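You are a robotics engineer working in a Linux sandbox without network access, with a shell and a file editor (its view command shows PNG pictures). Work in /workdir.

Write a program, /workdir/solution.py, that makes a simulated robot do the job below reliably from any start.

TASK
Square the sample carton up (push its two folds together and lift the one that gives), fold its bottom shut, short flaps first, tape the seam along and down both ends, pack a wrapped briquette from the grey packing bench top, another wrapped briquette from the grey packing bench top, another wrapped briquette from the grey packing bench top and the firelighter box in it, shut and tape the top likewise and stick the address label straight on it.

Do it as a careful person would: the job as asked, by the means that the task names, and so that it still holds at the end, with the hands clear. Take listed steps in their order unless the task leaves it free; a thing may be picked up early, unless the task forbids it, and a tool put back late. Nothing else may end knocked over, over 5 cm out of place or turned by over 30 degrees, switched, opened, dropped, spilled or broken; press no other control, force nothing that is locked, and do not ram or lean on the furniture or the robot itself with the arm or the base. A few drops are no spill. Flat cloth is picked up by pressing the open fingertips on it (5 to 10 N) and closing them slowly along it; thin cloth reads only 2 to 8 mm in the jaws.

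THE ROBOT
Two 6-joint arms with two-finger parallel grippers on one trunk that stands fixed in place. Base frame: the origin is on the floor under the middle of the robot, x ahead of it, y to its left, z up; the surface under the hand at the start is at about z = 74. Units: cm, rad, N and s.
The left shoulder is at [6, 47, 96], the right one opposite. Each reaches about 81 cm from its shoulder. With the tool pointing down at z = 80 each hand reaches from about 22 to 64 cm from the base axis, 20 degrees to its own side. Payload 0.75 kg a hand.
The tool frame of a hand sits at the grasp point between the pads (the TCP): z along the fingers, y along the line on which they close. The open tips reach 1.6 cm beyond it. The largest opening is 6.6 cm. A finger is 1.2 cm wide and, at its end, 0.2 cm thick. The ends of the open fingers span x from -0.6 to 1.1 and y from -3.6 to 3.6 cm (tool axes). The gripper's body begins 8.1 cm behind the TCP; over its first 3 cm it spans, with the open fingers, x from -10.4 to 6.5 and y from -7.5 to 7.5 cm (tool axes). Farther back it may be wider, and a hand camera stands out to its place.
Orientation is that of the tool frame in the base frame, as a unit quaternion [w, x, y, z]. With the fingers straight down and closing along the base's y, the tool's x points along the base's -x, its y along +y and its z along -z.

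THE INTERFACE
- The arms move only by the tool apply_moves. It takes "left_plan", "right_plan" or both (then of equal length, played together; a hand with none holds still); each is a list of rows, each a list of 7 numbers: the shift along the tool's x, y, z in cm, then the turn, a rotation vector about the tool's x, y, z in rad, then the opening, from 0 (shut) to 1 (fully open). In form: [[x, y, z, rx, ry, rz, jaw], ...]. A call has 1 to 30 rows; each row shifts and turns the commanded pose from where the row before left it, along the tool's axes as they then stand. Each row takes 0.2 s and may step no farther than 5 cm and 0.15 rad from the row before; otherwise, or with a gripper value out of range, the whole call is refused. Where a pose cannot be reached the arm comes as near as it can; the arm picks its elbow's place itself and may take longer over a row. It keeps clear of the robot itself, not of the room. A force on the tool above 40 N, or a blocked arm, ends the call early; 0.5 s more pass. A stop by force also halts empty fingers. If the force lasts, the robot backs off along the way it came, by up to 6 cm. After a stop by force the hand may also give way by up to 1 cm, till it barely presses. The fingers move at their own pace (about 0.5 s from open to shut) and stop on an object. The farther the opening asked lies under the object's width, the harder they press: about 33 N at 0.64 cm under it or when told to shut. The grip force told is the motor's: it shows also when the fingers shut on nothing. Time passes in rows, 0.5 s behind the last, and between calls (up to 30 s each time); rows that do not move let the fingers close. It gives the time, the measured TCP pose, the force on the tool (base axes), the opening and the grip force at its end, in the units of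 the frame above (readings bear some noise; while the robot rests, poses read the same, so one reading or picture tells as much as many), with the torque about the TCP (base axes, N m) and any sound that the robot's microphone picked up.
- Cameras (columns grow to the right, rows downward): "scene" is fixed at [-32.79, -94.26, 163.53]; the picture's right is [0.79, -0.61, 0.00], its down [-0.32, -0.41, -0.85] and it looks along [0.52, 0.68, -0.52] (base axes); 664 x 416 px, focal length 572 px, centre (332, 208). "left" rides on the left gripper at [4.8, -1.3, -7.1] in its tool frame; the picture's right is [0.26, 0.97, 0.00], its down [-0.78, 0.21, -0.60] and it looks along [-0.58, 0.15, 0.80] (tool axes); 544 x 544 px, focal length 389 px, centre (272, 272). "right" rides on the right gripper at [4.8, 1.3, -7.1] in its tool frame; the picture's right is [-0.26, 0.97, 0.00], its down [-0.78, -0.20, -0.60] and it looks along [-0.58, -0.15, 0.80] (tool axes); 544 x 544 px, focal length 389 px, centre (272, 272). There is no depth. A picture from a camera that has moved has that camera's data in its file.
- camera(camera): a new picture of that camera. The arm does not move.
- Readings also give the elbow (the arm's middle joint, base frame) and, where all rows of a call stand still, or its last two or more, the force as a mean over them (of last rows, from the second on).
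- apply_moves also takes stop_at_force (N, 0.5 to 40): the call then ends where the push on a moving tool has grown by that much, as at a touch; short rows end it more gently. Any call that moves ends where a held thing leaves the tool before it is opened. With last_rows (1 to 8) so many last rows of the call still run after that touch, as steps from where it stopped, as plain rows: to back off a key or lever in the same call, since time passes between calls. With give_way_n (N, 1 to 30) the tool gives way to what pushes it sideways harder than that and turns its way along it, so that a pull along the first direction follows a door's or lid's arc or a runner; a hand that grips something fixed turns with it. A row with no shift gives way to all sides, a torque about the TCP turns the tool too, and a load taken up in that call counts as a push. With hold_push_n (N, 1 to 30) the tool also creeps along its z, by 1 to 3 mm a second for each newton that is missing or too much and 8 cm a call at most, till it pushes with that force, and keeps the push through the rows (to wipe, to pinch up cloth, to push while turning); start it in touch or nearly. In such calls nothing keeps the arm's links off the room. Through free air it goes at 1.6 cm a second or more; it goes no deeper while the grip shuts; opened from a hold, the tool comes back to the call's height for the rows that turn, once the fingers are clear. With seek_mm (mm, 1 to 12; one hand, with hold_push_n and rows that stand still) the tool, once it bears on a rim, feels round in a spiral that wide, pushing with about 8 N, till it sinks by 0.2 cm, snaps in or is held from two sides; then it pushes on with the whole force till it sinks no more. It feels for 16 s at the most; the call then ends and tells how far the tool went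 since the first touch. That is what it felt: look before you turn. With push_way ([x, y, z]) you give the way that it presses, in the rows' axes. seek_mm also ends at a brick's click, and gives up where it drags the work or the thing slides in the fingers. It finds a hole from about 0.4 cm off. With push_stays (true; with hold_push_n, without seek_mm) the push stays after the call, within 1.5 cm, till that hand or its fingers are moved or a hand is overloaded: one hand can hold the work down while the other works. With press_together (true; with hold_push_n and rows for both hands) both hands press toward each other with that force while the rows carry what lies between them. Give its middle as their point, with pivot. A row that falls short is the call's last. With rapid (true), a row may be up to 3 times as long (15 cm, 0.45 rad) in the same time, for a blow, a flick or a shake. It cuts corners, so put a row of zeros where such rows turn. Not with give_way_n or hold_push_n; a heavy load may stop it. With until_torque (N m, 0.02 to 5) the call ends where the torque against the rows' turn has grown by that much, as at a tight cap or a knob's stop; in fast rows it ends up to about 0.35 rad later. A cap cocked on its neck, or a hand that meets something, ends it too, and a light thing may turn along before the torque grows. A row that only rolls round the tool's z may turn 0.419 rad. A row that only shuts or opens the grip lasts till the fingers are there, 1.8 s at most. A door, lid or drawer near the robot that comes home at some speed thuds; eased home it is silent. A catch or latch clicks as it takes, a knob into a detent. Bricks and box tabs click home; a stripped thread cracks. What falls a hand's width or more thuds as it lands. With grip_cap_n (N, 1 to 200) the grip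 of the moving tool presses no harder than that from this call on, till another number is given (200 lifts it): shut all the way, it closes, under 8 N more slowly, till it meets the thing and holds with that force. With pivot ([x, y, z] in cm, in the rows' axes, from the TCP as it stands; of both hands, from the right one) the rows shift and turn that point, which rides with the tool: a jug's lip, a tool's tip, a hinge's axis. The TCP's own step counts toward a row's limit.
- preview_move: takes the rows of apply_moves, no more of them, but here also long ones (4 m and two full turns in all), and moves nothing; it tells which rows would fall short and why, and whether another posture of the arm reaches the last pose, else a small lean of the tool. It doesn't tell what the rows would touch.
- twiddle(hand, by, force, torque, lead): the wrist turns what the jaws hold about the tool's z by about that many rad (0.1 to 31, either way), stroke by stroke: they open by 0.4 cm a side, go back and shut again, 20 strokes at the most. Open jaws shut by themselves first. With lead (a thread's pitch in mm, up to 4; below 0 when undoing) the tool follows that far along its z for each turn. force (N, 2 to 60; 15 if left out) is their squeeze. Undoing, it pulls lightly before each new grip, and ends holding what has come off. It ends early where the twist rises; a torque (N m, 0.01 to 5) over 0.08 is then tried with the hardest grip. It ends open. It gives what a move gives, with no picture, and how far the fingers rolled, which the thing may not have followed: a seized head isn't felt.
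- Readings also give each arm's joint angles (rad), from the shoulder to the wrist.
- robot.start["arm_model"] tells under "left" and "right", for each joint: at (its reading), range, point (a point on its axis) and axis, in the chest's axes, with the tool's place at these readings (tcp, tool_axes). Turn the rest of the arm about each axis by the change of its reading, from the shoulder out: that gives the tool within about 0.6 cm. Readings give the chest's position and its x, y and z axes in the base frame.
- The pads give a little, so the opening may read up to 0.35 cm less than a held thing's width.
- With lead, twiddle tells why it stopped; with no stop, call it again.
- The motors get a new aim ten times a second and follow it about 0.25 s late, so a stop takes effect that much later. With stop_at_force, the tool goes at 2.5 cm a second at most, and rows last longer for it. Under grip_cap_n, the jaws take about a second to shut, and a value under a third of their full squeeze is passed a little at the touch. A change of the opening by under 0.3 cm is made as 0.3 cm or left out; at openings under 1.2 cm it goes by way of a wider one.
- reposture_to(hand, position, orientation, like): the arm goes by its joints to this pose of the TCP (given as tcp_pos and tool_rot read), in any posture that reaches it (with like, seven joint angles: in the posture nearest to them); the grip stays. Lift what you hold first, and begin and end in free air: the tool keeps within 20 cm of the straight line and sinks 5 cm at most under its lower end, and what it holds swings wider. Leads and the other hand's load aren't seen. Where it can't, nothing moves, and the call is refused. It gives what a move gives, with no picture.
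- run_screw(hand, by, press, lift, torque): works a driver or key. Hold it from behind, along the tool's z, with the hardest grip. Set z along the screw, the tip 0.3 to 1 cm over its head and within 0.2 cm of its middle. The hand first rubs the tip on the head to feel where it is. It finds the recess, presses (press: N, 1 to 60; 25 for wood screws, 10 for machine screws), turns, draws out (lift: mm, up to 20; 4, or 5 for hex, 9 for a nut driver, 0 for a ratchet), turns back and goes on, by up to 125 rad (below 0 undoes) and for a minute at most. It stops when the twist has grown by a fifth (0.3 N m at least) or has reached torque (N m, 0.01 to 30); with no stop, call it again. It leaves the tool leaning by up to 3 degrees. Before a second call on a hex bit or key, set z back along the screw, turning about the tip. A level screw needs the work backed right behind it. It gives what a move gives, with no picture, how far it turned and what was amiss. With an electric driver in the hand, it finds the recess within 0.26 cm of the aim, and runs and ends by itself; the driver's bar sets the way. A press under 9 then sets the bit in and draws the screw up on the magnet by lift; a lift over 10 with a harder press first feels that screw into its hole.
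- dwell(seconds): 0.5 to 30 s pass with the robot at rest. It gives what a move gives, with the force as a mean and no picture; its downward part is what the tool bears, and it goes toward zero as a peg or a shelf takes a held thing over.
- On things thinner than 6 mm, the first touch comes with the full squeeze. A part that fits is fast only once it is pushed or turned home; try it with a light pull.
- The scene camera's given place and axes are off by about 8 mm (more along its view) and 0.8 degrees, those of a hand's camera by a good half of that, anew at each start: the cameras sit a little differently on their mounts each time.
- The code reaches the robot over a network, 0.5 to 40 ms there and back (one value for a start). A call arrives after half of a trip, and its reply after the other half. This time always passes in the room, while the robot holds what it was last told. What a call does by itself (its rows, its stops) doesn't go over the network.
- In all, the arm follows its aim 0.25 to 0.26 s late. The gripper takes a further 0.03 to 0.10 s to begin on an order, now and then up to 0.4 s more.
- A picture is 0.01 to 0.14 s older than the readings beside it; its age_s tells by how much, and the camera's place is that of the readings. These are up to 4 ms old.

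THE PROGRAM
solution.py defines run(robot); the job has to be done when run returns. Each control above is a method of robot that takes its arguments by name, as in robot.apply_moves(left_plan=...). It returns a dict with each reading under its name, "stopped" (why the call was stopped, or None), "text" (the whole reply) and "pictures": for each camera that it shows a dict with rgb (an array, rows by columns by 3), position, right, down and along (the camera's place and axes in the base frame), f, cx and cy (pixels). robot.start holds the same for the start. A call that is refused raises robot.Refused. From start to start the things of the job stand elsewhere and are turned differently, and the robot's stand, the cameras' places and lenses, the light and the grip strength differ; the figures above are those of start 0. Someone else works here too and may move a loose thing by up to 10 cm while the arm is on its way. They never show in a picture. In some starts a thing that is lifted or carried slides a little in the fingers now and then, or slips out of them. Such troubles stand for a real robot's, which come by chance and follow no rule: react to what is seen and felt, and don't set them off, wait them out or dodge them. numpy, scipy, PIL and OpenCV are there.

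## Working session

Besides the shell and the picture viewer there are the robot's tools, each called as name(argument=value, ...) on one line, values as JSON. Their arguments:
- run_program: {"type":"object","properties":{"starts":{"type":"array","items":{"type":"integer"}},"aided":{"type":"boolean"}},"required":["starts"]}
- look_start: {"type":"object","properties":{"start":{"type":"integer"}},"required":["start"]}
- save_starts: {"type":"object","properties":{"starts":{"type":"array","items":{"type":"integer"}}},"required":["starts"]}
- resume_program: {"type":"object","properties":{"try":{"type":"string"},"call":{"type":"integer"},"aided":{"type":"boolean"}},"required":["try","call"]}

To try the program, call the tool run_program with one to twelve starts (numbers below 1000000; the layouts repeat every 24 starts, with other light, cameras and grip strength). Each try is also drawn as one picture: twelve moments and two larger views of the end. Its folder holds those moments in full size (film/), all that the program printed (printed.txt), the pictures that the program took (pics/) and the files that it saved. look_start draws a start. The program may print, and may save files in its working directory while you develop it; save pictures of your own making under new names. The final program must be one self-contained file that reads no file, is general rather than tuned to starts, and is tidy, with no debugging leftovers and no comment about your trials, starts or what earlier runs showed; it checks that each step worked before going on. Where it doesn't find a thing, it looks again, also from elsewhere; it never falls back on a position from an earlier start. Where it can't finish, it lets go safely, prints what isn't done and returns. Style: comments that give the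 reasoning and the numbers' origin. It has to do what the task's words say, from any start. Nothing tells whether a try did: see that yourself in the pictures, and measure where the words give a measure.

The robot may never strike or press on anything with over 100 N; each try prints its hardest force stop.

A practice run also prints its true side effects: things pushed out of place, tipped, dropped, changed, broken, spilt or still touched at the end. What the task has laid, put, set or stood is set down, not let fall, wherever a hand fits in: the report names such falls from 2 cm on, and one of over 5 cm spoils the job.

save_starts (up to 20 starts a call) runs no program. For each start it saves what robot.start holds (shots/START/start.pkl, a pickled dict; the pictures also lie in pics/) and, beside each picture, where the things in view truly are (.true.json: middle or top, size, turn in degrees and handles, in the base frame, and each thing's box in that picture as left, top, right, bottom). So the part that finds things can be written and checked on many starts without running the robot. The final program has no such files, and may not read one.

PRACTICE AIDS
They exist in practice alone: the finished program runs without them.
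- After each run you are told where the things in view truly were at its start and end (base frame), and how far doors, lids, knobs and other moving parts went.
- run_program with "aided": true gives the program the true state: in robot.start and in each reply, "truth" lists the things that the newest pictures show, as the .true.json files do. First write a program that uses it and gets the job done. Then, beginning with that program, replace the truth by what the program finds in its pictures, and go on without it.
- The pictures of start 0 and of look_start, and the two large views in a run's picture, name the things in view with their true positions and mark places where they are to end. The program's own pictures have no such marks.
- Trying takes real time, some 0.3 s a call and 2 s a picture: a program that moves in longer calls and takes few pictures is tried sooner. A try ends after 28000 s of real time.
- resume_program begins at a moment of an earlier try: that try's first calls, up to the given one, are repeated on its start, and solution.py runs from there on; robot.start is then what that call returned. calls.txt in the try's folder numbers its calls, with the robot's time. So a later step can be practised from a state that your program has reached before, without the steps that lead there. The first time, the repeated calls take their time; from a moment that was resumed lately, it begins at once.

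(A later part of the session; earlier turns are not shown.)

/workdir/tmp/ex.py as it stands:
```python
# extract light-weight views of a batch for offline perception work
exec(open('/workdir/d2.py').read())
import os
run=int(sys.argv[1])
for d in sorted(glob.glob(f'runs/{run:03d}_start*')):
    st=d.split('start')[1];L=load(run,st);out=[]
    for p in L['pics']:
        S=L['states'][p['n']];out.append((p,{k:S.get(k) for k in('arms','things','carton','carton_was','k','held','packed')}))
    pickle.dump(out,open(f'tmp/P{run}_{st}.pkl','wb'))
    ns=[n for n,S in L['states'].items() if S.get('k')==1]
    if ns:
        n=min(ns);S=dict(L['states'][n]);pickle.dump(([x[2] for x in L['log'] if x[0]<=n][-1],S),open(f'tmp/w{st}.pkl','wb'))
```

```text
truly, at the start (base frame, cm): sample carton middle [34.5, 36.5, 74.2], turned -90.0 degrees; wrapped briquette middle [36.4, -0.7, 75.9], turned 89.0 degrees; sample carton inside top [30.0, 36.5, 81.8], turned -90.0 degrees; wrapped briquette middle [27.0, -3.9, 75.9], turned 2.0 degrees; wrapped briquette middle [33.4, -11.8, 75.9], turned 172.0 degrees; firelighter box middle [47.0, -18.7, 75.5], turned 122.0 degrees; address label middle [44.5, 0.5, 81.5], turned -90.0 degrees; sample carton left top flap middle [43.0, 40.0, 74.8], turned to 0.0 degrees (shut 90.0, open 0.0); sample carton front top flap middle [43.4, 36.5, 74.2], turned to 0.0 degrees (shut 90.0, open 0.0); sample carton left wall middle [34.5, 40.0, 74.8], turned to 2.0 degrees (shut 90.0, open 0.0); sample carton back top flap middle [43.4, 21.5, 75.1], turned to 0.0 degrees (shut 90.0, open 0.0); carton leaflet middle [69.4, 29.0, 87.3], turned -90.0 degrees; sample carton back wall middle [34.5, 21.5, 75.1], turned to 178.0 degrees (shut 90.0, open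 0.0); sample carton left bottom flap middle [26.0, 40.0, 74.8], turned to 0.0 degrees (shut 90.0, open 0.0); sample carton front bottom flap middle [25.6, 36.5, 74.2], turned to 0.0 degrees (shut 90.0, open 0.0); sample carton right wall middle [34.5, 18.0, 74.4], turned to 2.0 degrees (shut 90.0, open 0.0)
truly, at the end (base frame, cm): sample carton middle [41.3, 23.2, 79.2], turned -111.0 degrees; address label middle [37.2, 24.7, 84.5], turned -22.0 degrees; sample carton left top flap middle [36.8, 32.8, 83.9], turned to 90.0 degrees (shut 90.0, open 0.0); sample carton back top flap middle [30.5, 27.3, 84.3], turned to 89.7 degrees (shut 90.0, open 0.0); sample carton front top flap middle [37.8, 24.5, 84.3], turned to 90.3 degrees (shut 90.0, open 0.0); sample carton left wall middle [38.2, 36.4, 79.2], turned to 89.8 degrees (shut 90.0, open 0.0); sample carton back wall middle [27.0, 28.7, 79.2], turned to 90.2 degrees (shut 90.0, open 0.0); sample carton right top flap middle [31.5, 19.0, 83.9], turned to 90.0 degrees (shut 90.0, open 0.0); grate middle [39.0, -43.2, 74.8], turned 0.0 degrees; narrow clay tile middle [51.9, -45.5, 79.0], turned -90.0 degrees; narrow clay tile middle [55.3, -45.5, 79.0], turned -90.0 degrees; sample carton right wall middle [30.1, 15.5, 79.2], turned to 89.8 degrees (shut 90.0, open 0.0); ash pan middle [39.8, -58.0, 75.8], turned -90.0 degrees; red tape gun middle [35.9, 61.8, 76.9], turned 10.0 degrees; wide clay tile middle [58.7, -45.5, 79.0], turned -90.0 degrees; slotted block middle [57.0, -45.5, 75.3], turned -90.0 degrees
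truly, parts that move: sample carton left top flap turns from 90 (shut) to 0 (open) degrees: 0 at the start, 0 to 136 on the way, 90 at the end; sample carton front top flap turns from 90 (shut) to 0 (open) degrees: 0 at the start, -77.5 to 90.3 on the way, 90.3 at the end; sample carton left wall turns from 90 (shut) to 0 (open) degrees: 2 at the start, 2 to 135 on the way, 89.8 at the end; sample carton back top flap turns from 90 (shut) to 0 (open) degrees: 0 at the start, -1.9 to 90.3 on the way, 89.7 at the end; sample carton back wall turns from 90 (shut) to 0 (open) degrees: 178 at the start, 45 to 178 on the way, 90.2 at the end; sample carton left bottom flap turns from 90 (shut) to 0 (open) degrees: 0 at the start, 0 to 172 on the way, 89.7 at the end; sample carton front bottom flap turns from 90 (shut) to 0 (open) degrees: 0 at the start, -1.5 to 90.6 on the way, 90 at the end; sample carton right wall turns from 90 (shut) to 0 (open) degrees: 2 at the start, 2 to 135 on the way, 89.8 at the end

start 89: the program ran to its end; ended at 1746 s after 743 calls; force stops 0; side effects: none; picture: runs/078_start89/film.png
truly, at the start (base frame, cm): wrapped briquette middle [29.1, -17.4, 75.9], turned -23.0 degrees; sample carton inside top [32.4, 27.6, 81.8], turned -81.0 degrees; wrapped briquette middle [31.8, -3.8, 75.9], turned 6.0 degrees; wrapped briquette middle [43.2, -18.9, 75.9], turned 153.0 degrees; firelighter box middle [44.4, -31.6, 75.5], turned -60.0 degrees; address label middle [45.1, -5.7, 81.5], turned -94.0 degrees; label feeder middle [47.7, -5.8, 77.7], turned -94.0 degrees; sample carton right bottom flap middle [31.2, 8.7, 74.4], turned to -0.0 degrees (shut 90.0, open 0.0); sample carton back wall middle [39.1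, 13.5, 75.1], turned to 178.0 degrees (shut 90.0, open 0.0); sample carton right wall middle [39.6, 10.0, 74.4], turned to 2.0 degrees (shut 90.0, open 0.0); sample carton left wall middle [36.3, 31.8, 74.8], turned to 2.0 degrees (shut 90.0, open 0.0); sample carton back bottom flap middle [30.3, 12.1, 75.1], turned to 0.0 degrees (shut 90.0, open 0.0); sample carton front bottom flap middle [28.0, 26.9, 74.2], turned to 0.0 degrees (shut 90.0, open 0.0); sample carton left bottom flap middle [27.9, 30.5, 74.8], turned to 0.0 degrees (shut 90.0, open 0.0); sample carton back top flap middle [47.9, 14.8, 75.1], turned to 0.0 degrees (shut 90.0, open 0.0); sample carton front top flap middle [45.6, 29.6, 74.2], turned to 0.0 degrees (shut 90.0, open 0.0)
truly, at the end (base frame, cm): sample carton middle [42.5, 16.9, 79.2], turned -118.0 degrees; address label middle [32.9, 21.5, 84.5], turned -28.0 degrees; sample carton left top flap middle [39.2, 26.9, 83.9], turned to 89.9 degrees (shut 90.0, open 0.0); sample carton back top flap middle [32.2, 22.1, 84.3], turned to 90.1 degrees (shut 90.0, open 0.0); sample carton left wall middle [40.9, 30.3, 79.2], turned to 89.0 degrees (shut 90.0, open 0.0); sample carton front top flap middle [39.2, 18.7, 84.3], turned to 90.2 degrees (shut 90.0, open 0.0); sample carton back wall middle [28.9, 23.9, 79.2], turned to 91.0 degrees (shut 90.0, open 0.0); red tape gun middle [39.8, 50.8, 76.9], turned 10.0 degrees; sample carton right top flap middle [32.2, 14.0, 83.9], turned to 89.9 degrees (shut 90.0, open 0.0); grate middle [39.0, -53.2, 74.8], turned 0.0 degrees; narrow clay tile middle [51.9, -55.5, 79.0], turned -90.0 degrees; narrow clay tile middle [55.3, -55.5, 79.0], turned -90.0 degrees; sample carton right wall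 middle [30.4, 10.6, 79.2], turned to 89.0 degrees (shut 90.0, open 0.0); wide clay tile middle [58.7, -55.5, 79.0], turned -90.0 degrees
truly, parts that move: sample carton right bottom flap turns from 90 (shut) to 0 (open) degrees: -0 at the start, -0 to 172 on the way, 89.7 at the end; sample carton back wall turns from 90 (shut) to 0 (open) degrees: 178 at the start, 45 to 178 on the way, 91 at the end; sample carton right wall turns from 90 (shut) to 0 (open) degrees: 2 at the start, 2 to 135 on the way, 89 at the end; sample carton left wall turns from 90 (shut) to 0 (open) degrees: 2 at the start, 2 to 135 on the way, 89 at the end; sample carton back bottom flap turns from 90 (shut) to 0 (open) degrees: 0 at the start, -1.5 to 90.5 on the way, 90 at the end; sample carton front bottom flap turns from 90 (shut) to 0 (open) degrees: 0 at the start, -1.5 to 90.5 on the way, 90 at the end; sample carton left bottom flap turns from 90 (shut) to 0 (open) degrees: 0 at the start, 0 to 172 on the way, 89.7 at the end; sample carton back top flap turns from 90 (shut) to 0 (open) degrees: 0 at the start, -2 to 90.3 on the way, 90.1 at the end

start 93: the program ran to its end; ended at 1931 s after 831 calls; force stops 0; side effects: none; picture: runs/078_start93/film.png
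truly, at the start (base frame, cm): wrapped briquette middle [34.2, 14.8, 75.9], turned 20.0 degrees; sample carton inside top [33.8, 45.1, 81.8], turned -95.0 degrees; wrapped briquette middle [39.9, 5.9, 75.9], turned -11.0 degrees; wrapped briquette middle [40.5, -13.9, 75.9], turned -13.0 degrees; firelighter box middle [48.7, -3.4, 75.5], turned -15.0 degrees; address label middle [57.1, 12.7, 81.5], turned -100.0 degrees; ash pan middle [49.8, -48.0, 75.8], turned -90.0 degrees; sample carton front bottom flap middle [29.4, 45.4, 74.2], turned to 0.0 degrees (shut 90.0, open 0.0); sample carton left bottom flap middle [30.0, 48.9, 74.8], turned to 0.0 degrees (shut 90.0, open 0.0); sample carton left wall middle [38.5, 48.2, 74.8], turned to 2.0 degrees (shut 90.0, open 0.0); sample carton back bottom flap middle [28.2, 30.5, 75.1], turned to 0.0 degrees (shut 90.0, open 0.0); sample carton back wall middle [37.1, 29.8, 75.1], turned to 178.0 degrees (shut 90.0, open 0.0); stove frame middle [60.3, -66.0, 81.5], turned -90.0 degrees; sample carton front top flap middle [47.1, 44.0, 74.2], turned to 0.0 degrees (shut 90.0, open 0.0); sample carton left top flap middle [47.0, 47.6, 74.8], turned to 0.0 degrees (shut 90.0, open 0.0); sample carton back top flap middle [45.9, 29.1, 75.1], turned to 0.0 degrees (shut 90.0, open 0.0)
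truly, at the end (base frame, cm): sample carton middle [41.4, 19.4, 79.2], turned -114.0 degrees; address label middle [57.1, 12.7, 81.5], turned -100.0 degrees; red tape gun middle [52.8, 66.3, 76.9], turned 11.0 degrees; sample carton front top flap middle [37.9, 21.0, 84.3], turned to 90.3 degrees (shut 90.0, open 0.0); sample carton right top flap middle [31.3, 15.8, 83.9], turned to 90.0 degrees (shut 90.0, open 0.0); sample carton back top flap middle [30.8, 24.1, 84.3], turned to 89.6 degrees (shut 90.0, open 0.0); sample carton right wall middle [29.8, 12.3, 79.2], turned to 89.8 degrees (shut 90.0, open 0.0); sample carton left top flap middle [37.3, 29.3, 83.9], turned to 90.0 degrees (shut 90.0, open 0.0); sample carton back wall middle [27.3, 25.6, 79.2], turned to 90.2 degrees (shut 90.0, open 0.0); label feeder middle [59.7, 12.3, 77.7], turned -100.0 degrees; carton leaflet middle [80.0, 37.7, 87.3], turned -86.0 degrees
truly, parts that move: sample carton front bottom flap turns from 90 (shut) to 0 (open) degrees: 0 at the start, -1.1 to 90.6 on the way, 90 at the end; sample carton left bottom flap turns from 90 (shut) to 0 (open) degrees: 0 at the start, 0 to 172 on the way, 89.7 at the end; sample carton left wall turns from 90 (shut) to 0 (open) degrees: 2 at the start, 2 to 135 on the way, 89.8 at the end; sample carton back bottom flap turns from 90 (shut) to 0 (open) degrees: 0 at the start, -1.5 to 90.6 on the way, 90 at the end; sample carton back wall turns from 90 (shut) to 0 (open) degrees: 178 at the start, 45 to 178 on the way, 90.2 at the end; sample carton front top flap turns from 90 (shut) to 0 (open) degrees: 0 at the start, -78 to 90.3 on the way, 90.3 at the end; sample carton left top flap turns from 90 (shut) to 0 (open) degrees: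 0 at the start, 0 to 135.9 on the way, 90 at the end; sample carton back top flap turns from 90 (shut) to 0 (open) degrees: 0 at the start, -1.9 to 90.3 on the way, 89.6 at the end

start 94: the program ran to its end; ended at 1691 s after 704 calls; force stops 0; side effects: none; picture: runs/078_start94/film.png
truly, at the start (base frame, cm): wrapped briquette middle [27.0, 3.5, 75.9], turned 0.0 degrees; sample carton inside top [30.0, 36.5, 81.8], turned -90.0 degrees; wrapped briquette middle [27.0, -3.9, 75.9], turned 2.0 degrees; wrapped briquette middle [27.0, -11.3, 75.9], turned 4.0 degrees; firelighter box middle [38.6, -18.4, 75.5], turned -83.0 degrees; address label middle [44.5, 0.5, 81.5], turned -90.0 degrees; label feeder middle [47.1, 0.5, 77.7], turned -90.0 degrees; sample carton left wall middle [34.5, 40.0, 74.8], turned to 2.0 degrees (shut 90.0, open 0.0); sample carton left top flap middle [43.0, 40.0, 74.8], turned to 0.0 degrees (shut 90.0, open 0.0); sample carton left bottom flap middle [26.0, 40.0, 74.8], turned to 0.0 degrees (shut 90.0, open 0.0); sample carton right wall middle [34.5, 18.0, 74.4], turned to 2.0 degrees (shut 90.0, open 0.0); sample carton front top flap middle [43.4, 36.5, 74.2], turned to 0.0 degrees (shut 90.0, open 0.0); sample carton right top flap middle [43.0, 18.0, 74.4], turned to -0.0 degrees (shut 90.0, open 0.0); sample carton right bottom flap middle [26.0, 18.0, 74.4], turned to -0.0 degrees (shut 90.0, open 0.0); sample carton back wall middle [34.5, 21.5, 75.1], turned to 178.0 degrees (shut 90.0, open 0.0); sample carton back top flap middle [43.4, 21.5, 75.1], turned to 0.0 degrees (shut 90.0, open 0.0)
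truly, at the end (base frame, cm): sample carton middle [42.6, 21.4, 79.2], turned -111.0 degrees; address label middle [32.3, 24.9, 84.5], turned -21.0 degrees; sample carton left top flap middle [38.1, 30.8, 83.9], turned to 89.9 degrees (shut 90.0, open 0.0); sample carton back top flap middle [31.7, 25.3, 84.3], turned to 90.1 degrees (shut 90.0, open 0.0); sample carton front top flap middle [39.0, 22.7, 84.3], turned to 90.2 degrees (shut 90.0, open 0.0); sample carton left wall middle [39.4, 34.4, 79.2], turned to 88.8 degrees (shut 90.0, open 0.0); sample carton back wall middle [28.2, 26.7, 79.2], turned to 91.2 degrees (shut 90.0, open 0.0); sample carton right top flap middle [32.6, 17.2, 83.9], turned to 89.9 degrees (shut 90.0, open 0.0); grate middle [39.0, -43.2, 74.8], turned 0.0 degrees; narrow clay tile middle [51.9, -45.5, 79.0], turned -90.0 degrees; narrow clay tile middle [55.3, -45.5, 79.0], turned -90.0 degrees; ash pan middle [39.8, -58.0, 75.8], turned -90.0 degrees; red tape gun middle [36.1, 61.8, 76.9], turned 10.0 degrees; wide clay tile middle [58.7, -45.5, 79.0], turned -90.0 degrees; sample carton right wall middle [31.3, 13.6, 79.2], turned to 88.8 degrees (shut 90.0, open 0.0); slotted block middle [57.0, -45.5, 75.3], turned -90.0 degrees
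truly, parts that move: sample carton left wall turns from 90 (shut) to 0 (open) degrees: 2 at the start, 2 to 135.1 on the way, 88.8 at the end; sample carton left top flap turns from 90 (shut) to 0 (open) degrees: 0 at the start, 0 to 139 on the way, 89.9 at the end; sample carton left bottom flap turns from 90 (shut) to 0 (open) degrees: 0 at the start, 0 to 172 on the way, 89.7 at the end; sample carton right wall turns from 90 (shut) to 0 (open) degrees: 2 at the start, 2 to 135.1 on the way, 88.8 at the end; sample carton front top flap turns from 90 (shut) to 0 (open) degrees: 0 at the start, -77.6 to 90.3 on the way, 90.2 at the end; sample carton right top flap turns from 90 (shut) to 0 (open) degrees: -0 at the start, -0 to 138.5 on the way, 89.9 at the end; sample carton right bottom flap turns from 90 (shut) to 0 (open) degrees: -0 at the start, -0 to 172 on the way, 89.7 at the end; sample carton back wall turns from 90 (shut) to 0 (open) degrees: 178 at the start, 45 to 178 on the way, 91.2 at the end

start 86: the program ran to its end; ended at 1709 s after 752 calls; force stops 0; side effects: none; picture: runs/078_start86/film.png
truly, at the start (base frame, cm): wrapped briquette middle [27.0, -6.5, 75.9], turned 0.0 degrees; sample carton inside top [30.0, 26.5, 81.8], turned -90.0 degrees; wrapped briquette middle [27.0, -13.9, 75.9], turned 2.0 degrees; wrapped briquette middle [27.0, -21.3, 75.9], turned 4.0 degrees; firelighter box middle [48.0, -29.2, 75.5], turned -64.0 degrees; address label middle [44.5, -9.5, 81.5], turned -90.0 degrees; label feeder middle [47.1, -9.5, 77.7], turned -90.0 degrees; sample carton back wall middle [34.5, 11.5, 75.1], turned to 178.0 degrees (shut 90.0, open 0.0); sample carton back bottom flap middle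 [25.6, 11.5, 75.1], turned to 0.0 degrees (shut 90.0, open 0.0); sample carton right wall middle [34.5, 8.0, 74.4], turned to 2.0 degrees (shut 90.0, open 0.0); sample carton back top flap middle [43.4, 11.5, 75.1], turned to 0.0 degrees (shut 90.0, open 0.0); sample carton front bottom flap middle [25.6, 26.5, 74.2], turned to 0.0 degrees (shut 90.0, open 0.0); sample carton right top flap middle [43.0, 8.0, 74.4], turned to -0.0 degrees (shut 90.0, open 0.0); sample carton left wall middle [34.5, 30.0, 74.8], turned to 2.0 degrees (shut 90.0, open 0.0); sample carton left bottom flap middle [26.0, 30.0, 74.8], turned to 0.0 degrees (shut 90.0, open 0.0); sample carton front top flap middle [43.4, 26.5, 74.2], turned to 0.0 degrees (shut 90.0, open 0.0)
truly, at the end (base frame, cm): sample carton middle [44.0, 18.1, 79.2], turned -117.0 degrees; address label middle [44.5, -9.5, 81.5], turned -90.0 degrees; red tape gun middle [35.9, 52.1, 76.9], turned 14.0 degrees; sample carton back wall middle [30.3, 25.0, 79.2], turned to 90.8 degrees (shut 90.0, open 0.0); sample carton back top flap middle [33.7, 23.3, 84.3], turned to 90.3 degrees (shut 90.0, open 0.0); sample carton right top flap middle [33.7, 15.1, 83.9], turned to 90.0 degrees (shut 90.0, open 0.0); sample carton right wall middle [32.0, 11.7, 79.2], turned to 89.2 degrees (shut 90.0, open 0.0); sample carton front top flap middle [40.6, 19.9, 84.3], turned to 90.3 degrees (shut 90.0, open 0.0); label feeder middle [47.1, -9.5, 77.7], turned -90.0 degrees
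truly, parts that move: sample carton back wall turns from 90 (shut) to 0 (open) degrees: 178 at the start, 45 to 178 on the way, 90.8 at the end; sample carton back bottom flap turns from 90 (shut) to 0 (open) degrees: 0 at the start, -1.5 to 90.5 on the way, 90 at the end; sample carton right wall turns from 90 (shut) to 0 (open) degrees: 2 at the start, 2 to 135 on the way, 89.2 at the end; sample carton back top flap turns from 90 (shut) to 0 (open) degrees: 0 at the start, -1.7 to 90.3 on the way, 90.3 at the end; sample carton front bottom flap turns from 90 (shut) to 0 (open) degrees: 0 at the start, -1.4 to 90.5 on the way, 90 at the end; sample carton right top flap turns from 90 (shut) to 0 (open) degrees: -0 at the start, -1.5 to 139.1 on the way, 90 at the end; sample carton left wall turns from 90 (shut) to 0 (open) degrees: 2 at the start, 2 to 135 on the way, 89.2 at the end; sample carton left bottom flap turns from 90 (shut) to 0 (open) degrees: 0 at the start, 0 to 172 on the way, 89.7 at the end

start 90: the program ran to its end; ended at 1661 s after 712 calls; force stops 0; side effects: none; picture: runs/078_start90/film.png
truly, at the start (base frame, cm): wrapped briquette middle [27.0, -18.9, 75.9], turned 2.0 degrees; sample carton inside top [30.0, 21.5, 81.8], turned -90.0 degrees; wrapped briquette middle [27.0, -26.3, 75.9], turned 4.0 degrees; wrapped briquette middle [27.0, -11.5, 75.9], turned 0.0 degrees; firelighter box middle [46.0, -27.4, 75.5], turned 174.0 degrees; address label middle [44.5, -14.5, 81.5], turned -90.0 degrees; label feeder middle [47.1, -14.5, 77.7], turned -90.0 degrees; sample carton right wall middle [34.5, 3.0, 74.4], turned to 2.0 degrees (shut 90.0, open 0.0); sample carton back wall middle [34.5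, 6.5, 75.1], turned to 178.0 degrees (shut 90.0, open 0.0); sample carton right top flap middle [43.0, 3.0, 74.4], turned to -0.0 degrees (shut 90.0, open 0.0); sample carton back bottom flap middle [25.6, 6.5, 75.1], turned to 0.0 degrees (shut 90.0, open 0.0); sample carton back top flap middle [43.4, 6.5, 75.1], turned to 0.0 degrees (shut 90.0, open 0.0); sample carton front bottom flap middle [25.6, 21.5, 74.2], turned to 0.0 degrees (shut 90.0, open 0.0); sample carton left bottom flap middle [26.0, 25.0, 74.8], turned to 0.0 degrees (shut 90.0, open 0.0); sample carton left wall middle [34.5, 25.0, 74.8], turned to 2.0 degrees (shut 90.0, open 0.0); sample carton front top flap middle [43.4, 21.5, 74.2], turned to 0.0 degrees (shut 90.0, open 0.0)
truly, at the end (base frame, cm): sample carton middle [44.5, 18.8, 79.2], turned -115.0 degrees; address label middle [35.0, 23.0, 84.5], turned -24.0 degrees; sample carton left top flap middle [40.6, 28.6, 83.9], turned to 90.0 degrees (shut 90.0, open 0.0); sample carton back top flap middle [33.9, 23.4, 84.3], turned to 90.2 degrees (shut 90.0, open 0.0); sample carton left wall middle [42.1, 32.1, 79.2], turned to 89.0 degrees (shut 90.0, open 0.0); sample carton front top flap middle [41.0, 20.4, 84.3], turned to 90.3 degrees (shut 90.0, open 0.0); sample carton back wall middle [30.4, 25.0, 79.2], turned to 91.0 degrees (shut 90.0, open 0.0); red tape gun middle [36.1, 46.9, 76.9], turned 10.0 degrees; sample carton right top flap middle [34.3, 15.3, 83.9], turned to 90.0 degrees (shut 90.0, open 0.0); grate middle [39.0, -58.2, 74.8], turned 0.0 degrees; narrow clay tile middle [51.9, -60.5, 79.0], turned -90.0 degrees; sample carton right wall middle [32.8, 11.8, 79.2], turned to 89.0 degrees (shut 90.0, open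 0.0); narrow clay tile middle [55.3, -60.5, 79.0], turned -90.0 degrees; label feeder middle [47.1, -14.5, 77.7], turned -90.0 degrees
truly, parts that move: sample carton right wall turns from 90 (shut) to 0 (open) degrees: 2 at the start, 2 to 135 on the way, 89 at the end; sample carton back wall turns from 90 (shut) to 0 (open) degrees: 178 at the start, 45 to 178 on the way, 91 at the end; sample carton right top flap turns from 90 (shut) to 0 (open) degrees: -0 at the start, -0.6 to 134.7 on the way, 90 at the end; sample carton back bottom flap turns from 90 (shut) to 0 (open) degrees: 0 at the start, -1.5 to 90.5 on the way, 90 at the end; sample carton back top flap turns from 90 (shut) to 0 (open) degrees: 0 at the start, -2.3 to 90.3 on the way, 90.2 at the end; sample carton front bottom flap turns from 90 (shut) to 0 (open) degrees: 0 at the start, -1.5 to 90.5 on the way, 90 at the end; sample carton left bottom flap turns from 90 (shut) to 0 (open) degrees: 0 at the start, 0 to 172 on the way, 89.7 at the end; sample carton left wall turns from 90 (shut) to 0 (open) degrees: 2 at the start, 2 to 135 on the way, 89 at the end

start 84: the program ran to its end; ended at 397 s after 204 calls; force stops 0; side effects: none; picture: runs/078_start84/film.png
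truly, at the start (base frame, cm): wrapped briquette middle [28.6, -13.0, 75.9], turned -9.0 degrees; sample carton inside top [38.0, 28.6, 81.8], turned -127.0 degrees; wrapped briquette middle [25.6, -3.2, 75.9], turned 18.0 degrees; wrapped briquette middle [29.3, -25.1, 75.9], turned -16.0 degrees; firelighter box middle [49.8, -21.2, 75.5], turned -63.0 degrees; address label middle [42.5, -7.9, 81.5], turned -74.0 degrees; sample carton back wall middle [32.6, 13.9, 75.1], turned to 178.0 degrees (shut 90.0, open 0.0); sample carton back top flap middle [39.7, 8.6, 75.1], turned to 0.0 degrees (shut 90.0, open 0.0); sample carton right wall middle [30.5, 11.1, 74.4], turned to 2.0 degrees (shut 90.0, open 0.0); sample carton back bottom flap middle [25.5, 19.2, 75.1], turned to 0.0 degrees (shut 90.0, open 0.0); sample carton left wall middle [43.7, 28.7, 74.8], turned to 2.0 degrees (shut 90.0, open 0.0); sample carton front top flap middle [48.7, 20.6, 74.2], turned to 0.0 degrees (shut 90.0, open 0.0); sample carton right top flap middle [37.3, 6.0, 74.4], turned to -0.0 degrees (shut 90.0, open 0.0); sample carton left top flap middle [50.5, 23.6, 74.8], turned to 0.0 degrees (shut 90.0, open 0.0); sample carton front bottom flap middle [34.5, 31.2, 74.2], turned to 0.0 degrees (shut 90.0, open 0.0); sample carton left bottom flap middle [36.9, 33.8, 74.8], turned to 0.0 degrees (shut 90.0, open 0.0)
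truly, at the end (base frame, cm): sample carton middle [35.4, 22.9, 74.2], turned -116.0 degrees; wrapped briquette middle [39.6, -22.6, 75.9], turned -61.0 degrees; wrapped briquette middle [28.6, -13.0, 75.9], turned -9.0 degrees; wrapped briquette middle [29.3, -25.1, 75.9], turned -16.0 degrees; firelighter box middle [49.8, -21.2, 75.5], turned -63.0 degrees; address label middle [42.5, -7.9, 81.5], turned -74.0 degrees; sample carton back top flap middle [41.9, 16.1, 89.2], turned to 0.1 degrees (shut 90.0, open 0.0); sample carton left bottom flap middle [32.1, 35.3, 81.7], turned to -0.0 degrees (shut 90.0, open 0.0); sample carton right top flap middle [37.3, 7.7, 81.6], turned to -0.1 degrees (shut 90.0, open 0.0); sample carton left wall middle [39.7, 31.5, 81.7], turned to 77.7 degrees (shut 90.0, open 0.0); sample carton back bottom flap middle [26.0, 24.0, 89.2], turned to 0.1 degrees (shut 90.0, open 0.0); sample carton back wall middle [34.0, 20.1, 89.2], turned to 102.3 degrees (shut 90.0, open 0.0); sample carton right wall middle [29.7, 11.5, 81.7], turned to 77.7 degrees (shut 90.0, open 0.0); sample carton left top flap middle [47.3, 27.7, 81.7], turned to -0.0 degrees (shut 90.0, open 0.0); label feeder middle [45.0, -7.2, 77.7], turned -74.0 degrees; sample carton right bottom flap middle [22.1, 15.3, 81.6], turned to 0.1 degrees (shut 90.0, open 0.0)
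truly, parts that move: sample carton back wall turns from 90 (shut) to 0 (open) degrees: 178 at the start, 45 to 178 on the way, 102.3 at the end; sample carton back top flap turns from 90 (shut) to 0 (open) degrees: 0 at the start, 0 to 0.1 on the way, 0.1 at the end; sample carton right wall turns from 90 (shut) to 0 (open) degrees: 2 at the start, 2 to 135 on the way, 77.7 at the end; sample carton back bottom flap turns from 90 (shut) to 0 (open) degrees: 0 at the start, 0 to 0.1 on the way, 0.1 at the end; sample carton left wall turns from 90 (shut) to 0 (open) degrees: 2 at the start, 2 to 135 on the way, 77.7 at the end; sample carton front top flap turns from 90 (shut) to 0 (open) degrees: 0 at the start, 0 to 1.2 on the way, 0.9 at the end; sample carton right top flap turns from 90 (shut) to 0 (open) degrees: -0 at the start, -0.5 to -0 on the way, -0.1 at the end; sample carton left top flap turns from 90 (shut) to 0 (open) degrees: 0 at the start, 0 to 0 on the way, -0 at the end

start 78: the program ran to its end; ended at 1748 s after 759 calls; force stops 0; side effects: none; picture: runs/078_start78/film.png
truly, at the start (base frame, cm): wrapped briquette middle [26.7, -7.5, 75.9], turned -23.0 degrees; sample carton inside top [24.1, 17.2, 81.8], turned -53.0 degrees; wrapped briquette middle [34.6, -29.3, 75.9], turned 175.0 degrees; wrapped briquette middle [26.5, -17.8, 75.9], turned 23.0 degrees; firelighter box middle [37.7, -38.4, 75.5], turned 110.0 degrees; address label middle [46.8, -18.2, 81.5], turned -103.0 degrees; sample carton back wall middle [36.6, 7.8, 75.1], turned to 178.0 degrees (shut 90.0, open 0.0); sample carton back bottom flap middle [29.5, 2.5, 75.1], turned to 0.0 degrees (shut 90.0, open 0.0); sample carton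 back top flap middle [43.8, 13.1, 75.1], turned to 0.0 degrees (shut 90.0, open 0.0); sample carton left wall middle [25.6, 22.7, 74.8], turned to 2.0 degrees (shut 90.0, open 0.0); sample carton front bottom flap middle [20.6, 14.6, 74.2], turned to 0.0 degrees (shut 90.0, open 0.0); sample carton front top flap middle [34.8, 25.2, 74.2], turned to 0.0 degrees (shut 90.0, open 0.0); sample carton left bottom flap middle [18.8, 17.6, 74.8], turned to 0.0 degrees (shut 90.0, open 0.0); sample carton left top flap middle [32.4, 27.8, 74.8], turned to 0.0 degrees (shut 90.0, open 0.0); label feeder middle [49.4, -18.8, 77.7], turned -103.0 degrees; carton leaflet middle [70.9, 3.4, 87.3], turned -91.0 degrees
truly, at the end (base frame, cm): sample carton middle [42.1, 15.4, 79.2], turned -109.0 degrees; address label middle [32.0, 18.6, 84.5], turned -19.0 degrees; sample carton left top flap middle [37.3, 24.9, 83.9], turned to 89.9 degrees (shut 90.0, open 0.0); sample carton back top flap middle [31.2, 19.2, 84.3], turned to 90.0 degrees (shut 90.0, open 0.0); sample carton left wall middle [38.6, 28.5, 79.2], turned to 89.7 degrees (shut 90.0, open 0.0); red tape gun middle [41.0, 45.0, 76.9], turned 21.0 degrees; sample carton front top flap middle [38.5, 16.7, 84.3], turned to 90.2 degrees (shut 90.0, open 0.0); sample carton back wall middle [27.6, 20.5, 79.2], turned to 90.3 degrees (shut 90.0, open 0.0); sample carton right top flap middle [32.4, 11.0, 83.9], turned to 89.9 degrees (shut 90.0, open 0.0); label feeder middle [49.4, -18.8, 77.7], turned -103.0 degrees; grate middle [39.0, -63.2, 74.8], turned 0.0 degrees; narrow clay tile middle [51.9, -65.5, 79.0], turned -90.0 degrees
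truly, parts that move: sample carton back wall turns from 90 (shut) to 0 (open) degrees: 178 at the start, 45 to 178 on the way, 90.3 at the end; sample carton back bottom flap turns from 90 (shut) to 0 (open) degrees: 0 at the start, -1.5 to 90.6 on the way, 90 at the end; sample carton back top flap turns from 90 (shut) to 0 (open) degrees: 0 at the start, -2.2 to 90.3 on the way, 90 at the end; sample carton left wall turns from 90 (shut) to 0 (open) degrees: 2 at the start, 2 to 135 on the way, 89.7 at the end; sample carton front bottom flap turns from 90 (shut) to 0 (open) degrees: 0 at the start, -1.5 to 90.7 on the way, 90 at the end; sample carton front top flap turns from 90 (shut) to 0 (open) degrees: 0 at the start, -77.8 to 90.3 on the way, 90.2 at the end; sample carton left bottom flap turns from 90 (shut) to 0 (open) degrees: 0 at the start, 0 to 172 on the way, 89.7 at the end; sample carton left top flap turns from 90 (shut) to 0 (open) degrees: 0 at the start, 0 to 135.8 on the way, 89.9 at the end

start 74: the program ran to its end; ended at 1809 s after 744 calls; force stops 0; side effects: none; picture: runs/078_start74/film.png
truly, at the start (base frame, cm): wrapped briquette middle [34.4, -29.9, 75.9], turned -69.0 degrees; sample carton inside top [38.1, 24.9, 81.8], turned -125.0 degrees; wrapped briquette middle [27.1, -6.3, 75.9], turned -9.0 degrees; wrapped briquette middle [29.2, -13.7, 75.9], turned 6.0 degrees; firelighter box middle [48.7, -27.7, 75.5], turned -171.0 degrees; address label middle [44.1, -13.2, 81.5], turned -82.0 degrees; sample carton back wall middle [33.2, 10.1, 75.1], turned to 178.0 degrees (shut 90.0, open 0.0); sample carton back bottom flap middle [25.9, 15.2, 75.1], turned to 0.0 degrees (shut 90.0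, open 0.0); sample carton back top flap middle [40.4, 5.0, 75.1], turned to 0.0 degrees (shut 90.0, open 0.0); label feeder middle [46.6, -12.8, 77.7], turned -82.0 degrees; sample carton right top flap middle [38.1, 2.3, 74.4], turned to -0.0 degrees (shut 90.0, open 0.0); sample carton front bottom flap middle [34.5, 27.5, 74.2], turned to 0.0 degrees (shut 90.0, open 0.0); sample carton left wall middle [43.8, 25.2, 74.8], turned to 2.0 degrees (shut 90.0, open 0.0); sample carton left bottom flap middle [36.8, 30.1, 74.8], turned to 0.0 degrees (shut 90.0, open 0.0); sample carton front top flap middle [49.0, 17.3, 74.2], turned to 0.0 degrees (shut 90.0, open 0.0); sample carton left top flap middle [50.7, 20.4, 74.8], turned to 0.0 degrees (shut 90.0, open 0.0)
truly, at the end (base frame, cm): sample carton middle [42.9, 16.2, 79.2], turned -119.0 degrees; address label middle [33.1, 21.6, 84.5], turned -29.0 degrees; sample carton left top flap middle [39.8, 26.2, 83.9], turned to 89.9 degrees (shut 90.0, open 0.0); sample carton back top flap middle [32.6, 21.5, 84.3], turned to 90.0 degrees (shut 90.0, open 0.0); sample carton left wall middle [41.5, 29.6, 79.2], turned to 88.4 degrees (shut 90.0, open 0.0); sample carton front top flap middle [39.5, 18.1, 84.3], turned to 90.2 degrees (shut 90.0, open 0.0); sample carton back wall middle [29.3, 23.4, 79.2], turned to 91.6 degrees (shut 90.0, open 0.0); sample carton right top flap middle [32.4, 13.4, 83.9], turned to 89.9 degrees (shut 90.0, open 0.0); grate middle [39.0, -53.2, 74.8], turned 0.0 degrees; narrow clay tile middle [51.9, -55.5, 79.0], turned -90.0 degrees; red tape gun middle [45.3, 55.4, 76.9], turned 31.0 degrees; narrow clay tile middle [55.3, -55.5, 79.0], turned -90.0 degrees; sample carton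 right wall middle [30.6, 10.0, 79.2], turned to 88.4 degrees (shut 90.0, open 0.0); wide clay tile middle [58.7, -55.5, 79.0], turned -90.0 degrees; label feeder middle [46.6, -12.8, 77.7], turned -82.0 degrees
truly, parts that move: sample carton back wall turns from 90 (shut) to 0 (open) degrees: 178 at the start, 45 to 178 on the way, 91.6 at the end; sample carton back bottom flap turns from 90 (shut) to 0 (open) degrees: 0 at the start, -1.5 to 90.6 on the way, 90 at the end; sample carton back top flap turns from 90 (shut) to 0 (open) degrees: 0 at the start, -2.4 to 90.3 on the way, 90 at the end; sample carton right top flap turns from 90 (shut) to 0 (open) degrees: -0 at the start, -1.5 to 134.9 on the way, 89.9 at the end; sample carton front bottom flap turns from 90 (shut) to 0 (open) degrees: 0 at the start, -1.5 to 90.5 on the way, 90 at the end; sample carton left wall turns from 90 (shut) to 0 (open) degrees: 2 at the start, 2 to 135 on the way, 88.4 at the end; sample carton left bottom flap turns from 90 (shut) to 0 (open) degrees: 0 at the start, 0 to 172 on the way, 89.7 at the end; sample carton front top flap turns from 90 (shut) to 0 (open) degrees: 0 at the start, -77.6 to 90.3 on the way, 90.2 at the end
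```

```bash
cd /workdir; cat tr; ./tr 078 | cut -c1-230
```

```text
#!/bin/bash
# troubles of a batch
for d in /workdir/runs/$(printf %03d $1)_start${2:-*}; do echo "## ${d##*_}"; grep -E "Trying|!!|NO ROOM|GAVE|END|Error|TILT|Not done|LOST" $d/out.txt | sed 's/ wrapped//; s/Trying to //; s/choose choose//' | cut -c1-170 | awk '!s[$0]++'; done
## start18./tr: line 3: printf: 078: invalid octal number
grep: /workdir/runs/007_start18/out.txt: No such file or directory
```

```bash
cd /workdir; ./tr 78 | cut -c1-200; (./py tmp/ex.py 78 >/dev/null 2>&1 &)
```

```text
## start72
  NO ROOM turn the carton [(15, 10, 10, 0), (15, -5, 40, 90)]  l/24: r/24: joint1 r2 -1.0; carton r2 s7 0.2;
  NO ROOM turn the carton [(15, 10, 10, 0), (15, -10, 25, 90)]  l/23: r/23: joint1 r2 -0.4; robot r15 s26 -0.3; carton r2 s7 0.6;
  !! #162  < square>
square the carton: the carton does not stay square.
  !! #174  < square go go play>
square the carton: stopped in row 19 (left hand): the arm was blocked (hand on something outside); the commanded pose is now the measured one.
  !! #186  < square go go play>
square the carton: stopped in row 18 (left hand): the arm was blocked (hand on something outside); the commanded pose is now the measured one.
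GAVE UP
## start74
END 744 1809.5
## start78
  !! #84  < make_room clear shift pick>
make room: the third briquette is no longer where it was.
  !! #98  < make_room clear shift pick>
END 759 1747.9
## start79
  !! #123  < make_room drag go go play>
make room: stopped in row 9 (left hand): the force on the tool passed its limit at 44 N (the readings are from after the stop); the commanded pose is now the measured one
  !! #546  < pack shift pick go go play>
pack the firelighter box: stopped in row 7 (right hand): the held thing left the tool; the commanded pose is now the measured one.
  !! #758  < tape put follow begin travel play>
tape the top: stopped in row 27 (left hand): the held thing left the tool; the commanded pose is now the measured one.
END 859 1954.7
## start81
  !! #113  < survey seek>
find the things: the tape gun is not to be seen.
  !! #235  < make_room>
make room: the flat carton does not slide to its place.
  !! #285  < make_room>
  !! #338  < square>
square the carton: the carton does not stay square.
  !! #350  < square go go play>
square the carton: stopped in row 18 (left hand): the arm was blocked (hand on something outside); the commanded pose is now the measured one.
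  !! #710  < pack shift put follow begin travel play>
pack the firelighter box: stopped in row 6 (right hand): the held thing left the tool; the commanded pose is now the measured one.
  !! #937  < tape>
tape the top: the tape is not all along the seam and down both ends.
  !! #1005  < tape>
  !! #1073  < tape>
GAVE UP
## start84
  !! #162  < fold_short stand>
fold the bottom's short flaps: the carton does not stand where it was set.
  !! #182  < fold_short stand>
  !! #202  < fold_short stand>
GAVE UP
## start86
  !! #632  < tack see_carton see_carton>
tack the top shut: the carton is not to be made out.
  !! #689  < tack see_carton see_carton>
  !! #745  < tack see_carton see_carton>
GAVE UP
## start87
  !! #662  < tape>
tape the top: the tape is not all along the seam and down both ends.
END 751 1827.7
## start89
  !! #246  < tack take_gun begin travel play>
tack the bottom shut: stopped in row 4 (left hand): the held thing left the tool; the commanded pose is now the measured one.
END 743 1746.0
## start90
END 712 1661.5
## start93
  !! #483  < pack shift pick check_hold>
pack the firelighter box: the firelighter box is not in the hand.
  !! #501  < pack shift pick>
pack the firelighter box: the firelighter box is no longer where it was.
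  !! #726  < tape>
tape the top: the tape is not all along the seam and down both ends.
  !! #781  < tape>
  !! #828  < tape put follow go go play>
tape the top: stopped in row 5 (left hand): the held thing left the tool; the commanded pose is now the measured one.
GAVE UP
## start94
END 704 1691.1
```

```bash
cd /workdir; for s in 72 84; do echo "## $s"; cut -c1-190 runs/078_start$s/out.txt | grep -v "^Trying"; done; echo; cut -c1-170 runs/078_start81/out.txt | sed -n '1,/== 4/p'| grep -v "^Trying"
```

```text
## 72
== 0 find the things @0 t=0.0
== 1 make room @70 t=118.3
  #77 carton [40.7 38.2 119.1] 2 [0 0 0 0] sh 0.93 err [-0.6 -0.1 -0.1 0.1] true 2 [0 0 0 -0]
  #80 second briquette [36.0 5.3 -1.6] err [-1.5 -0.1 0.4]
  #94 third briquette [32.7 13.7 168.7] err [-0.6 -0.2 0.7]
  #115 carton [30.2 35.0 126.8] 2 [0 0 0 0] sh 0.78 err [-0.7 -0.1 -0.1 0.2] true 2 [0 0 0 0]
  #123 carton [29.4 35.1 127.7] 2 [0 0 0 0] sh 0.72 err [-0.7 -0.0 -0.1 0.3] true 2 [0 0 0 0]
  NO ROOM turn the carton [(15, 10, 10, 0), (15, -5, 40, 90)]  l/24: r/24: joint1 r2 -1.0; carton r2 s7 0.2;
  NO ROOM turn the carton [(15, 10, 10, 0), (15, -10, 25, 90)]  l/23: r/23: joint1 r2 -0.4; robot r15 s26 -0.3; carton r2 s7 0.6;
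  #133 carton [31.0 32.3 110.6] 2 [0 0 0 0] sh 0.79 err [-0.6 -0.1 -0.1 0.2] true 2 [-0 0 0 0]
  #143 carton [33.4 28.3 87.5] 2 [0 0 0 0] sh 0.81 err [-0.7 -0.1 -0.1 0.3] true 2 [0 0 0 0]
== 2 square the carton @143 t=298.7
  #149 carton [33.4 28.3 87.5] 2 [0 0 0 0] sh 0.84 err [-0.7 -0.1 -0.1 0.2] true 2 [nan nan 0 0]
  #162 carton [34.8 26.1 90.0] 77 [0 0 0 0] sh 0.79 err [-0.7 -0.2 -0.0 -0.2] true 77 [0 0 0 0]
  !! #162  < wrapped square>
#163 reposture left [ 0.    0.01  0.    0.01 -0.   -0.    0.  ]
#164 reposture right [ 0.    0.02  0.    0.01 -0.01 -0.    0.  ]
  #170 carton [34.8 26.1 90.2] 77 [0 0 0 0] sh 0.89 err [-0.6 -0.2 -0.0 0.0] true 77 [nan 0 0 0]
#174 l [34.8 25.7 95.4] d [ 2.1  4.7 -0.5] r5.8 F [-1.  2.  2.] g 6.58 stopped in row 19 (left hand): the arm was blocked (hand on something outside); the comman 
#174 r [34.9 13.6 89.5] d [ 2.7 -1.8  1.4] r1.8 F [-2. -3.  3.] g 6.52 stopped in row 19 (left hand): the arm was blocked (hand on something outside); the comman 
  !! #174  < wrapped square go go play>
#175 reposture left [ 0.    0.01  0.    0.01 -0.   -0.    0.  ]
#176 reposture right [ 0.    0.02  0.    0.01 -0.    0.    0.  ]
  #182 carton [35.9 22.7 91.1] 79 [0 0 0 0] sh 0.75 err [-0.7 -0.1 -0.1 0.4] true 79 [nan 0 0 1]
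#186 l [35.9 22.3 95.4] d [ 3.   5.5 -1.1] r7.0 F [1. 1. 1.] g 6.58 stopped in row 18 (left hand): the arm was blocked (hand on something outside); the comman 
#186 r [36.1 10.1 89.5] d [ 2.4 -1.8  1.2] r1.3 F [-0. -2.  1.] g 6.58 stopped in row 18 (left hand): the arm was blocked (hand on something outside); the comman 
  !! #186  < wrapped square go go play>
#187 reposture left [ 0.    0.01  0.    0.01 -0.   -0.    0.  ]
#188 reposture right [ 0.    0.02  0.    0.01 -0.    0.    0.  ]
GAVE UP
## 84
== 0 find the things @0 t=0.0
== 1 make room @71 t=128.3
  #79 carton [37.1 20.2 53.4] 2 [0 0 0 0] sh 0.91 err [-0.0 0.3 -0.1 0.3] true 2 [0 nan 0 -0]
  #82 third briquette [25.8 -2.9 18.1] err [0.2 0.3 0.1]
  #100 carton [35.4 19.9 55.5] 2 [0 0 0 0] sh 0.92 err [-0.0 0.3 -0.1 0.2] true 2 [0 0 0 -0]
  #108 carton [35.2 20.0 55.8] 2 [0 0 0 0] sh 0.94 err [-0.0 0.3 -0.1 0.2] true 2 [0 0 0 -0]
  #116 carton [35.0 22.8 56.0] 2 [0 0 0 0] sh 0.94 err [-0.0 0.3 -0.1 0.3] true 2 [0 0 0 -0]
  #125 carton [36.5 22.3 66.8] 2 [0 0 0 0] sh 0.94 err [-0.1 0.3 -0.1 0.4] true 2 [0 0 0 -0]
== 2 square the carton @125 t=246.5
  #131 carton [36.5 22.3 66.7] 2 [0 0 0 0] sh 0.93 err [-0.1 0.3 -0.1 0.3] true 2 [nan nan 0 -0]
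  #144 carton [36.4 21.7 66.8] 88 [0 0 0 0] sh 0.81 err [-0.1 0.3 -0.1 0.2] true 88 [0 0 0 -0]
== 3 fold the bottom's short flaps @144 t=290.6
  #150 carton [36.4 21.8 66.9] 88 [0 0 0 0] sh 0.82 err [-0.1 0.3 -0.1 0.3] true 88 [nan 0 0 -0]
#151 reposture left [ 0.    0.01  0.    0.01 -0.   -0.    0.  ]
#152 reposture right [ 0.    0.02  0.    0.01 -0.    0.    0.  ]
  #162 carton [35.8 20.0 51.8] 87 [0 0 0 0] sh 0.73 err [-0.1 0.3 -0.1 0.7] true 88 [1 -0 0 -0]
  !! #162  < wrapped fold_short stand>
#163 reposture left [ 0.    0.01  0.    0.01 -0.   -0.    0.  ]
#164 reposture right [ 0.    0.02  0.    0.01 -0.    0.    0.  ]
  #170 carton [35.9 20.0 51.3] 88 [0 0 0 0] sh 0.87 err [-0.1 0.3 -0.1 0.2] true 88 [nan -0 0 -0]
#171 reposture left [ 0.    0.02  0.    0.01 -0.   -0.    0.  ]
#172 reposture right [ 0.    0.02  0.    0.01 -0.    0.    0.  ]
  #182 carton [35.7 20.6 59.6] 88 [0 0 0 0] sh 0.74 err [-0.2 0.3 -0.1 0.4] true 88 [1 -0 0 -0]
  !! #182  < wrapped fold_short stand>
#183 reposture left [ 0.    0.01  0.    0.01 -0.   -0.    0.  ]
#184 reposture right [ 0.    0.02  0.    0.01 -0.   -0.    0.  ]
  #190 carton [35.7 20.6 59.4] 88 [0 0 0 0] sh 0.88 err [-0.1 0.3 -0.1 0.2] true 88 [nan -0 0 -0]
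#191 reposture left [ 0.    0.01  0.    0.01 -0.   -0.    0.  ]
#192 reposture right [ 0.    0.02  0.    0.01 -0.   -0.    0.  ]
  #202 carton [34.6 21.9 64.1] 78 [0 0 0 0] sh 0.74 err [-0.1 0.4 -0.1 0.6] true 78 [1 -0 0 -0]
  !! #202  < wrapped fold_short stand>
#203 reposture left [ 0.    0.01  0.    0.01 -0.   -0.    0.  ]
#204 reposture right [ 0.    0.02  0.    0.01 -0.    0.    0.  ]
GAVE UP

== 0 find the things @0 t=0.0
  !! #113  < wrapped survey seek>
#114 reposture left [0.   0.01 0.   0.01 0.   0.   0.  ]
#115 reposture right [ 0.    0.01  0.    0.01 -0.   -0.    0.  ]
#117 reposture left [0.   0.01 0.   0.01 0.   0.   0.  ]
#118 reposture right [ 0.    0.01  0.    0.01 -0.   -0.    0.  ]
== 1 make room @186 t=307.5
  #193 carton [28.7 25.7 109.7] 2 [0 0 0 0] sh 0.85 err [-0.5 0.4 -0.1 0.5] true 2 [0 0 0 nan]
  #201 carton [28.8 25.7 109.6] 2 [0 0 0 0] sh 0.84 err [-0.5 0.4 -0.1 0.4] true 2 [0 0 0 nan]
  #209 carton [28.8 25.7 109.7] 2 [0 0 0 0] sh 0.84 err [-0.5 0.4 -0.1 0.4] true 2 [0 0 0 nan]
  #217 carton [28.7 25.7 109.7] 2 [0 0 0 0] sh 0.83 err [-0.5 0.4 -0.1 0.4] true 2 [0 0 0 nan]
  #225 carton [28.8 25.8 109.7] 2 [0 0 0 0] sh 0.84 err [-0.6 0.4 -0.1 0.4] true 2 [0 0 0 nan]
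  #233 carton [28.8 25.8 109.7] 2 [0 0 0 0] sh 0.85 err [-0.5 0.4 -0.1 0.5] true 2 [0 0 0 nan]
  !! #235  < wrapped make_room>
#236 reposture left [ 0.    0.01  0.    0.   -0.    0.    0.  ]
#237 reposture right [ 0.    0.02  0.    0.01 -0.   -0.    0.  ]
  #243 carton [28.8 25.8 109.7] 2 [0 0 0 0] sh 0.81 err [-0.6 0.4 -0.1 0.5] true 2 [0 0 0 nan]
  #251 carton [28.8 25.8 109.6] 2 [0 0 0 0] sh 0.82 err [-0.5 0.4 -0.1 0.5] true 2 [0 0 0 nan]
  #259 carton [28.8 25.9 109.6] 2 [0 0 0 0] sh 0.84 err [-0.5 0.4 -0.1 0.3] true 2 [0 0 0 nan]
  #267 carton [28.8 25.9 109.7] 2 [0 0 0 0] sh 0.84 err [-0.5 0.4 -0.1 0.4] true 2 [0 0 0 nan]
  #275 carton [28.9 25.9 109.6] 2 [0 0 0 0] sh 0.84 err [-0.6 0.4 -0.1 0.4] true 2 [0 0 0 nan]
  #283 carton [28.9 25.9 109.7] 2 [0 0 0 0] sh 0.84 err [-0.5 0.4 -0.1 0.5] true 2 [0 0 0 nan]
  !! #285  < wrapped make_room>
#286 reposture left [ 0.    0.01  0.    0.   -0.    0.    0.  ]
#287 reposture right [ 0.    0.02  0.    0.01 -0.   -0.    0.  ]
  #293 carton [28.9 25.9 109.6] 2 [0 0 0 0] sh 0.83 err [-0.6 0.4 -0.1 0.4] true 2 [0 0 0 nan]
  #301 carton [28.9 25.9 109.7] 2 [0 0 0 0] sh 0.84 err [-0.5 0.4 -0.1 0.4] true 2 [0 0 0 nan]
  #309 carton [28.9 25.9 109.7] 2 [0 0 0 0] sh 0.83 err [-0.5 0.4 -0.1 0.5] true 2 [0 0 0 nan]
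  #319 carton [32.3 31.7 80.3] 2 [0 0 0 0] sh 0.96 err [-0.5 0.4 -0.0 0.3] true 2 [0 0 0 0]
== 2 square the carton @319 t=702.7
  #325 carton [32.3 31.7 80.3] 2 [0 0 0 0] sh 0.96 err [-0.5 0.4 -0.1 0.4] true 2 [nan nan 0 nan]
  #338 carton [32.4 29.8 80.3] 74 [0 0 0 0] sh 0.89 err [-0.5 0.4 -0.1 0.3] true 74 [0 0 0 0]
  !! #338  < wrapped square>
#339 reposture left [ 0.    0.01  0.    0.01 -0.   -0.    0.  ]
#340 reposture right [ 0.    0.02  0.    0.01 -0.    0.    0.  ]
  #346 carton [32.4 29.8 80.1] 75 [0 0 0 0] sh 0.82 err [-0.5 0.4 -0.0 0.1] true 74 [nan 0 0 0]
#350 l [32.4 29.4 95.4] d [ 2.2  5.5 -0.8] r6.7 F [2. 0. 0.] g 6.6 stopped in row 18 (left hand): the arm was blocked (hand on something outside); the comman 
#350 r [30.3 17.4 89.5] d [ 2.4 -1.3  1.3] r1.9 F [-0. -2.  2.] g 6.6 stopped in row 18 (left hand): the arm was blocked (hand on something outside); the comman 
  !! #350  < wrapped square go go play>
#351 reposture left [ 0.    0.01  0.    0.01 -0.   -0.    0.  ]
#352 reposture right [ 0.    0.02  0.    0.01 -0.    0.    0.  ]
  #359 carton [33.7 26.1 85.4] 78 [0 0 0 0] sh 0.79 err [-0.5 0.4 -0.1 0.0] true 78 [nan 0 0 0]
  #371 carton [32.4 22.5 86.0] 93 [0 0 0 0] sh 0.90 err [-0.5 0.4 -0.1 0.5] true 93 [-0 0 0 2]
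== 3 fold the bottom's short flaps @371 t=827.0
  #377 carton [32.4 22.4 85.7] 93 [0 0 0 0] sh 0.79 err [-0.5 0.4 -0.0 0.3] true 93 [nan nan 0 2]
#378 reposture left [ 0.    0.01  0.    0.01 -0.   -0.    0.  ]
#379 reposture right [ 0.    0.02  0.    0.01 -0.    0.    0.  ]
  #390 carton [34.6 26.0 73.6] 84 [-2 2 0 0] sh 0.84 err [-0.4 0.4 0.0 -0.0] true 83 [-1 0 0 0]
  #401 carton [34.9 26.7 73.4] 88 [-1 56 -1 43] sh 0.93 err [-0.5 0.4 0.0 0.4] true 87 [-2 54 -1 42]
== 4 fold the bottom's long flaps @410 t=938.0
```

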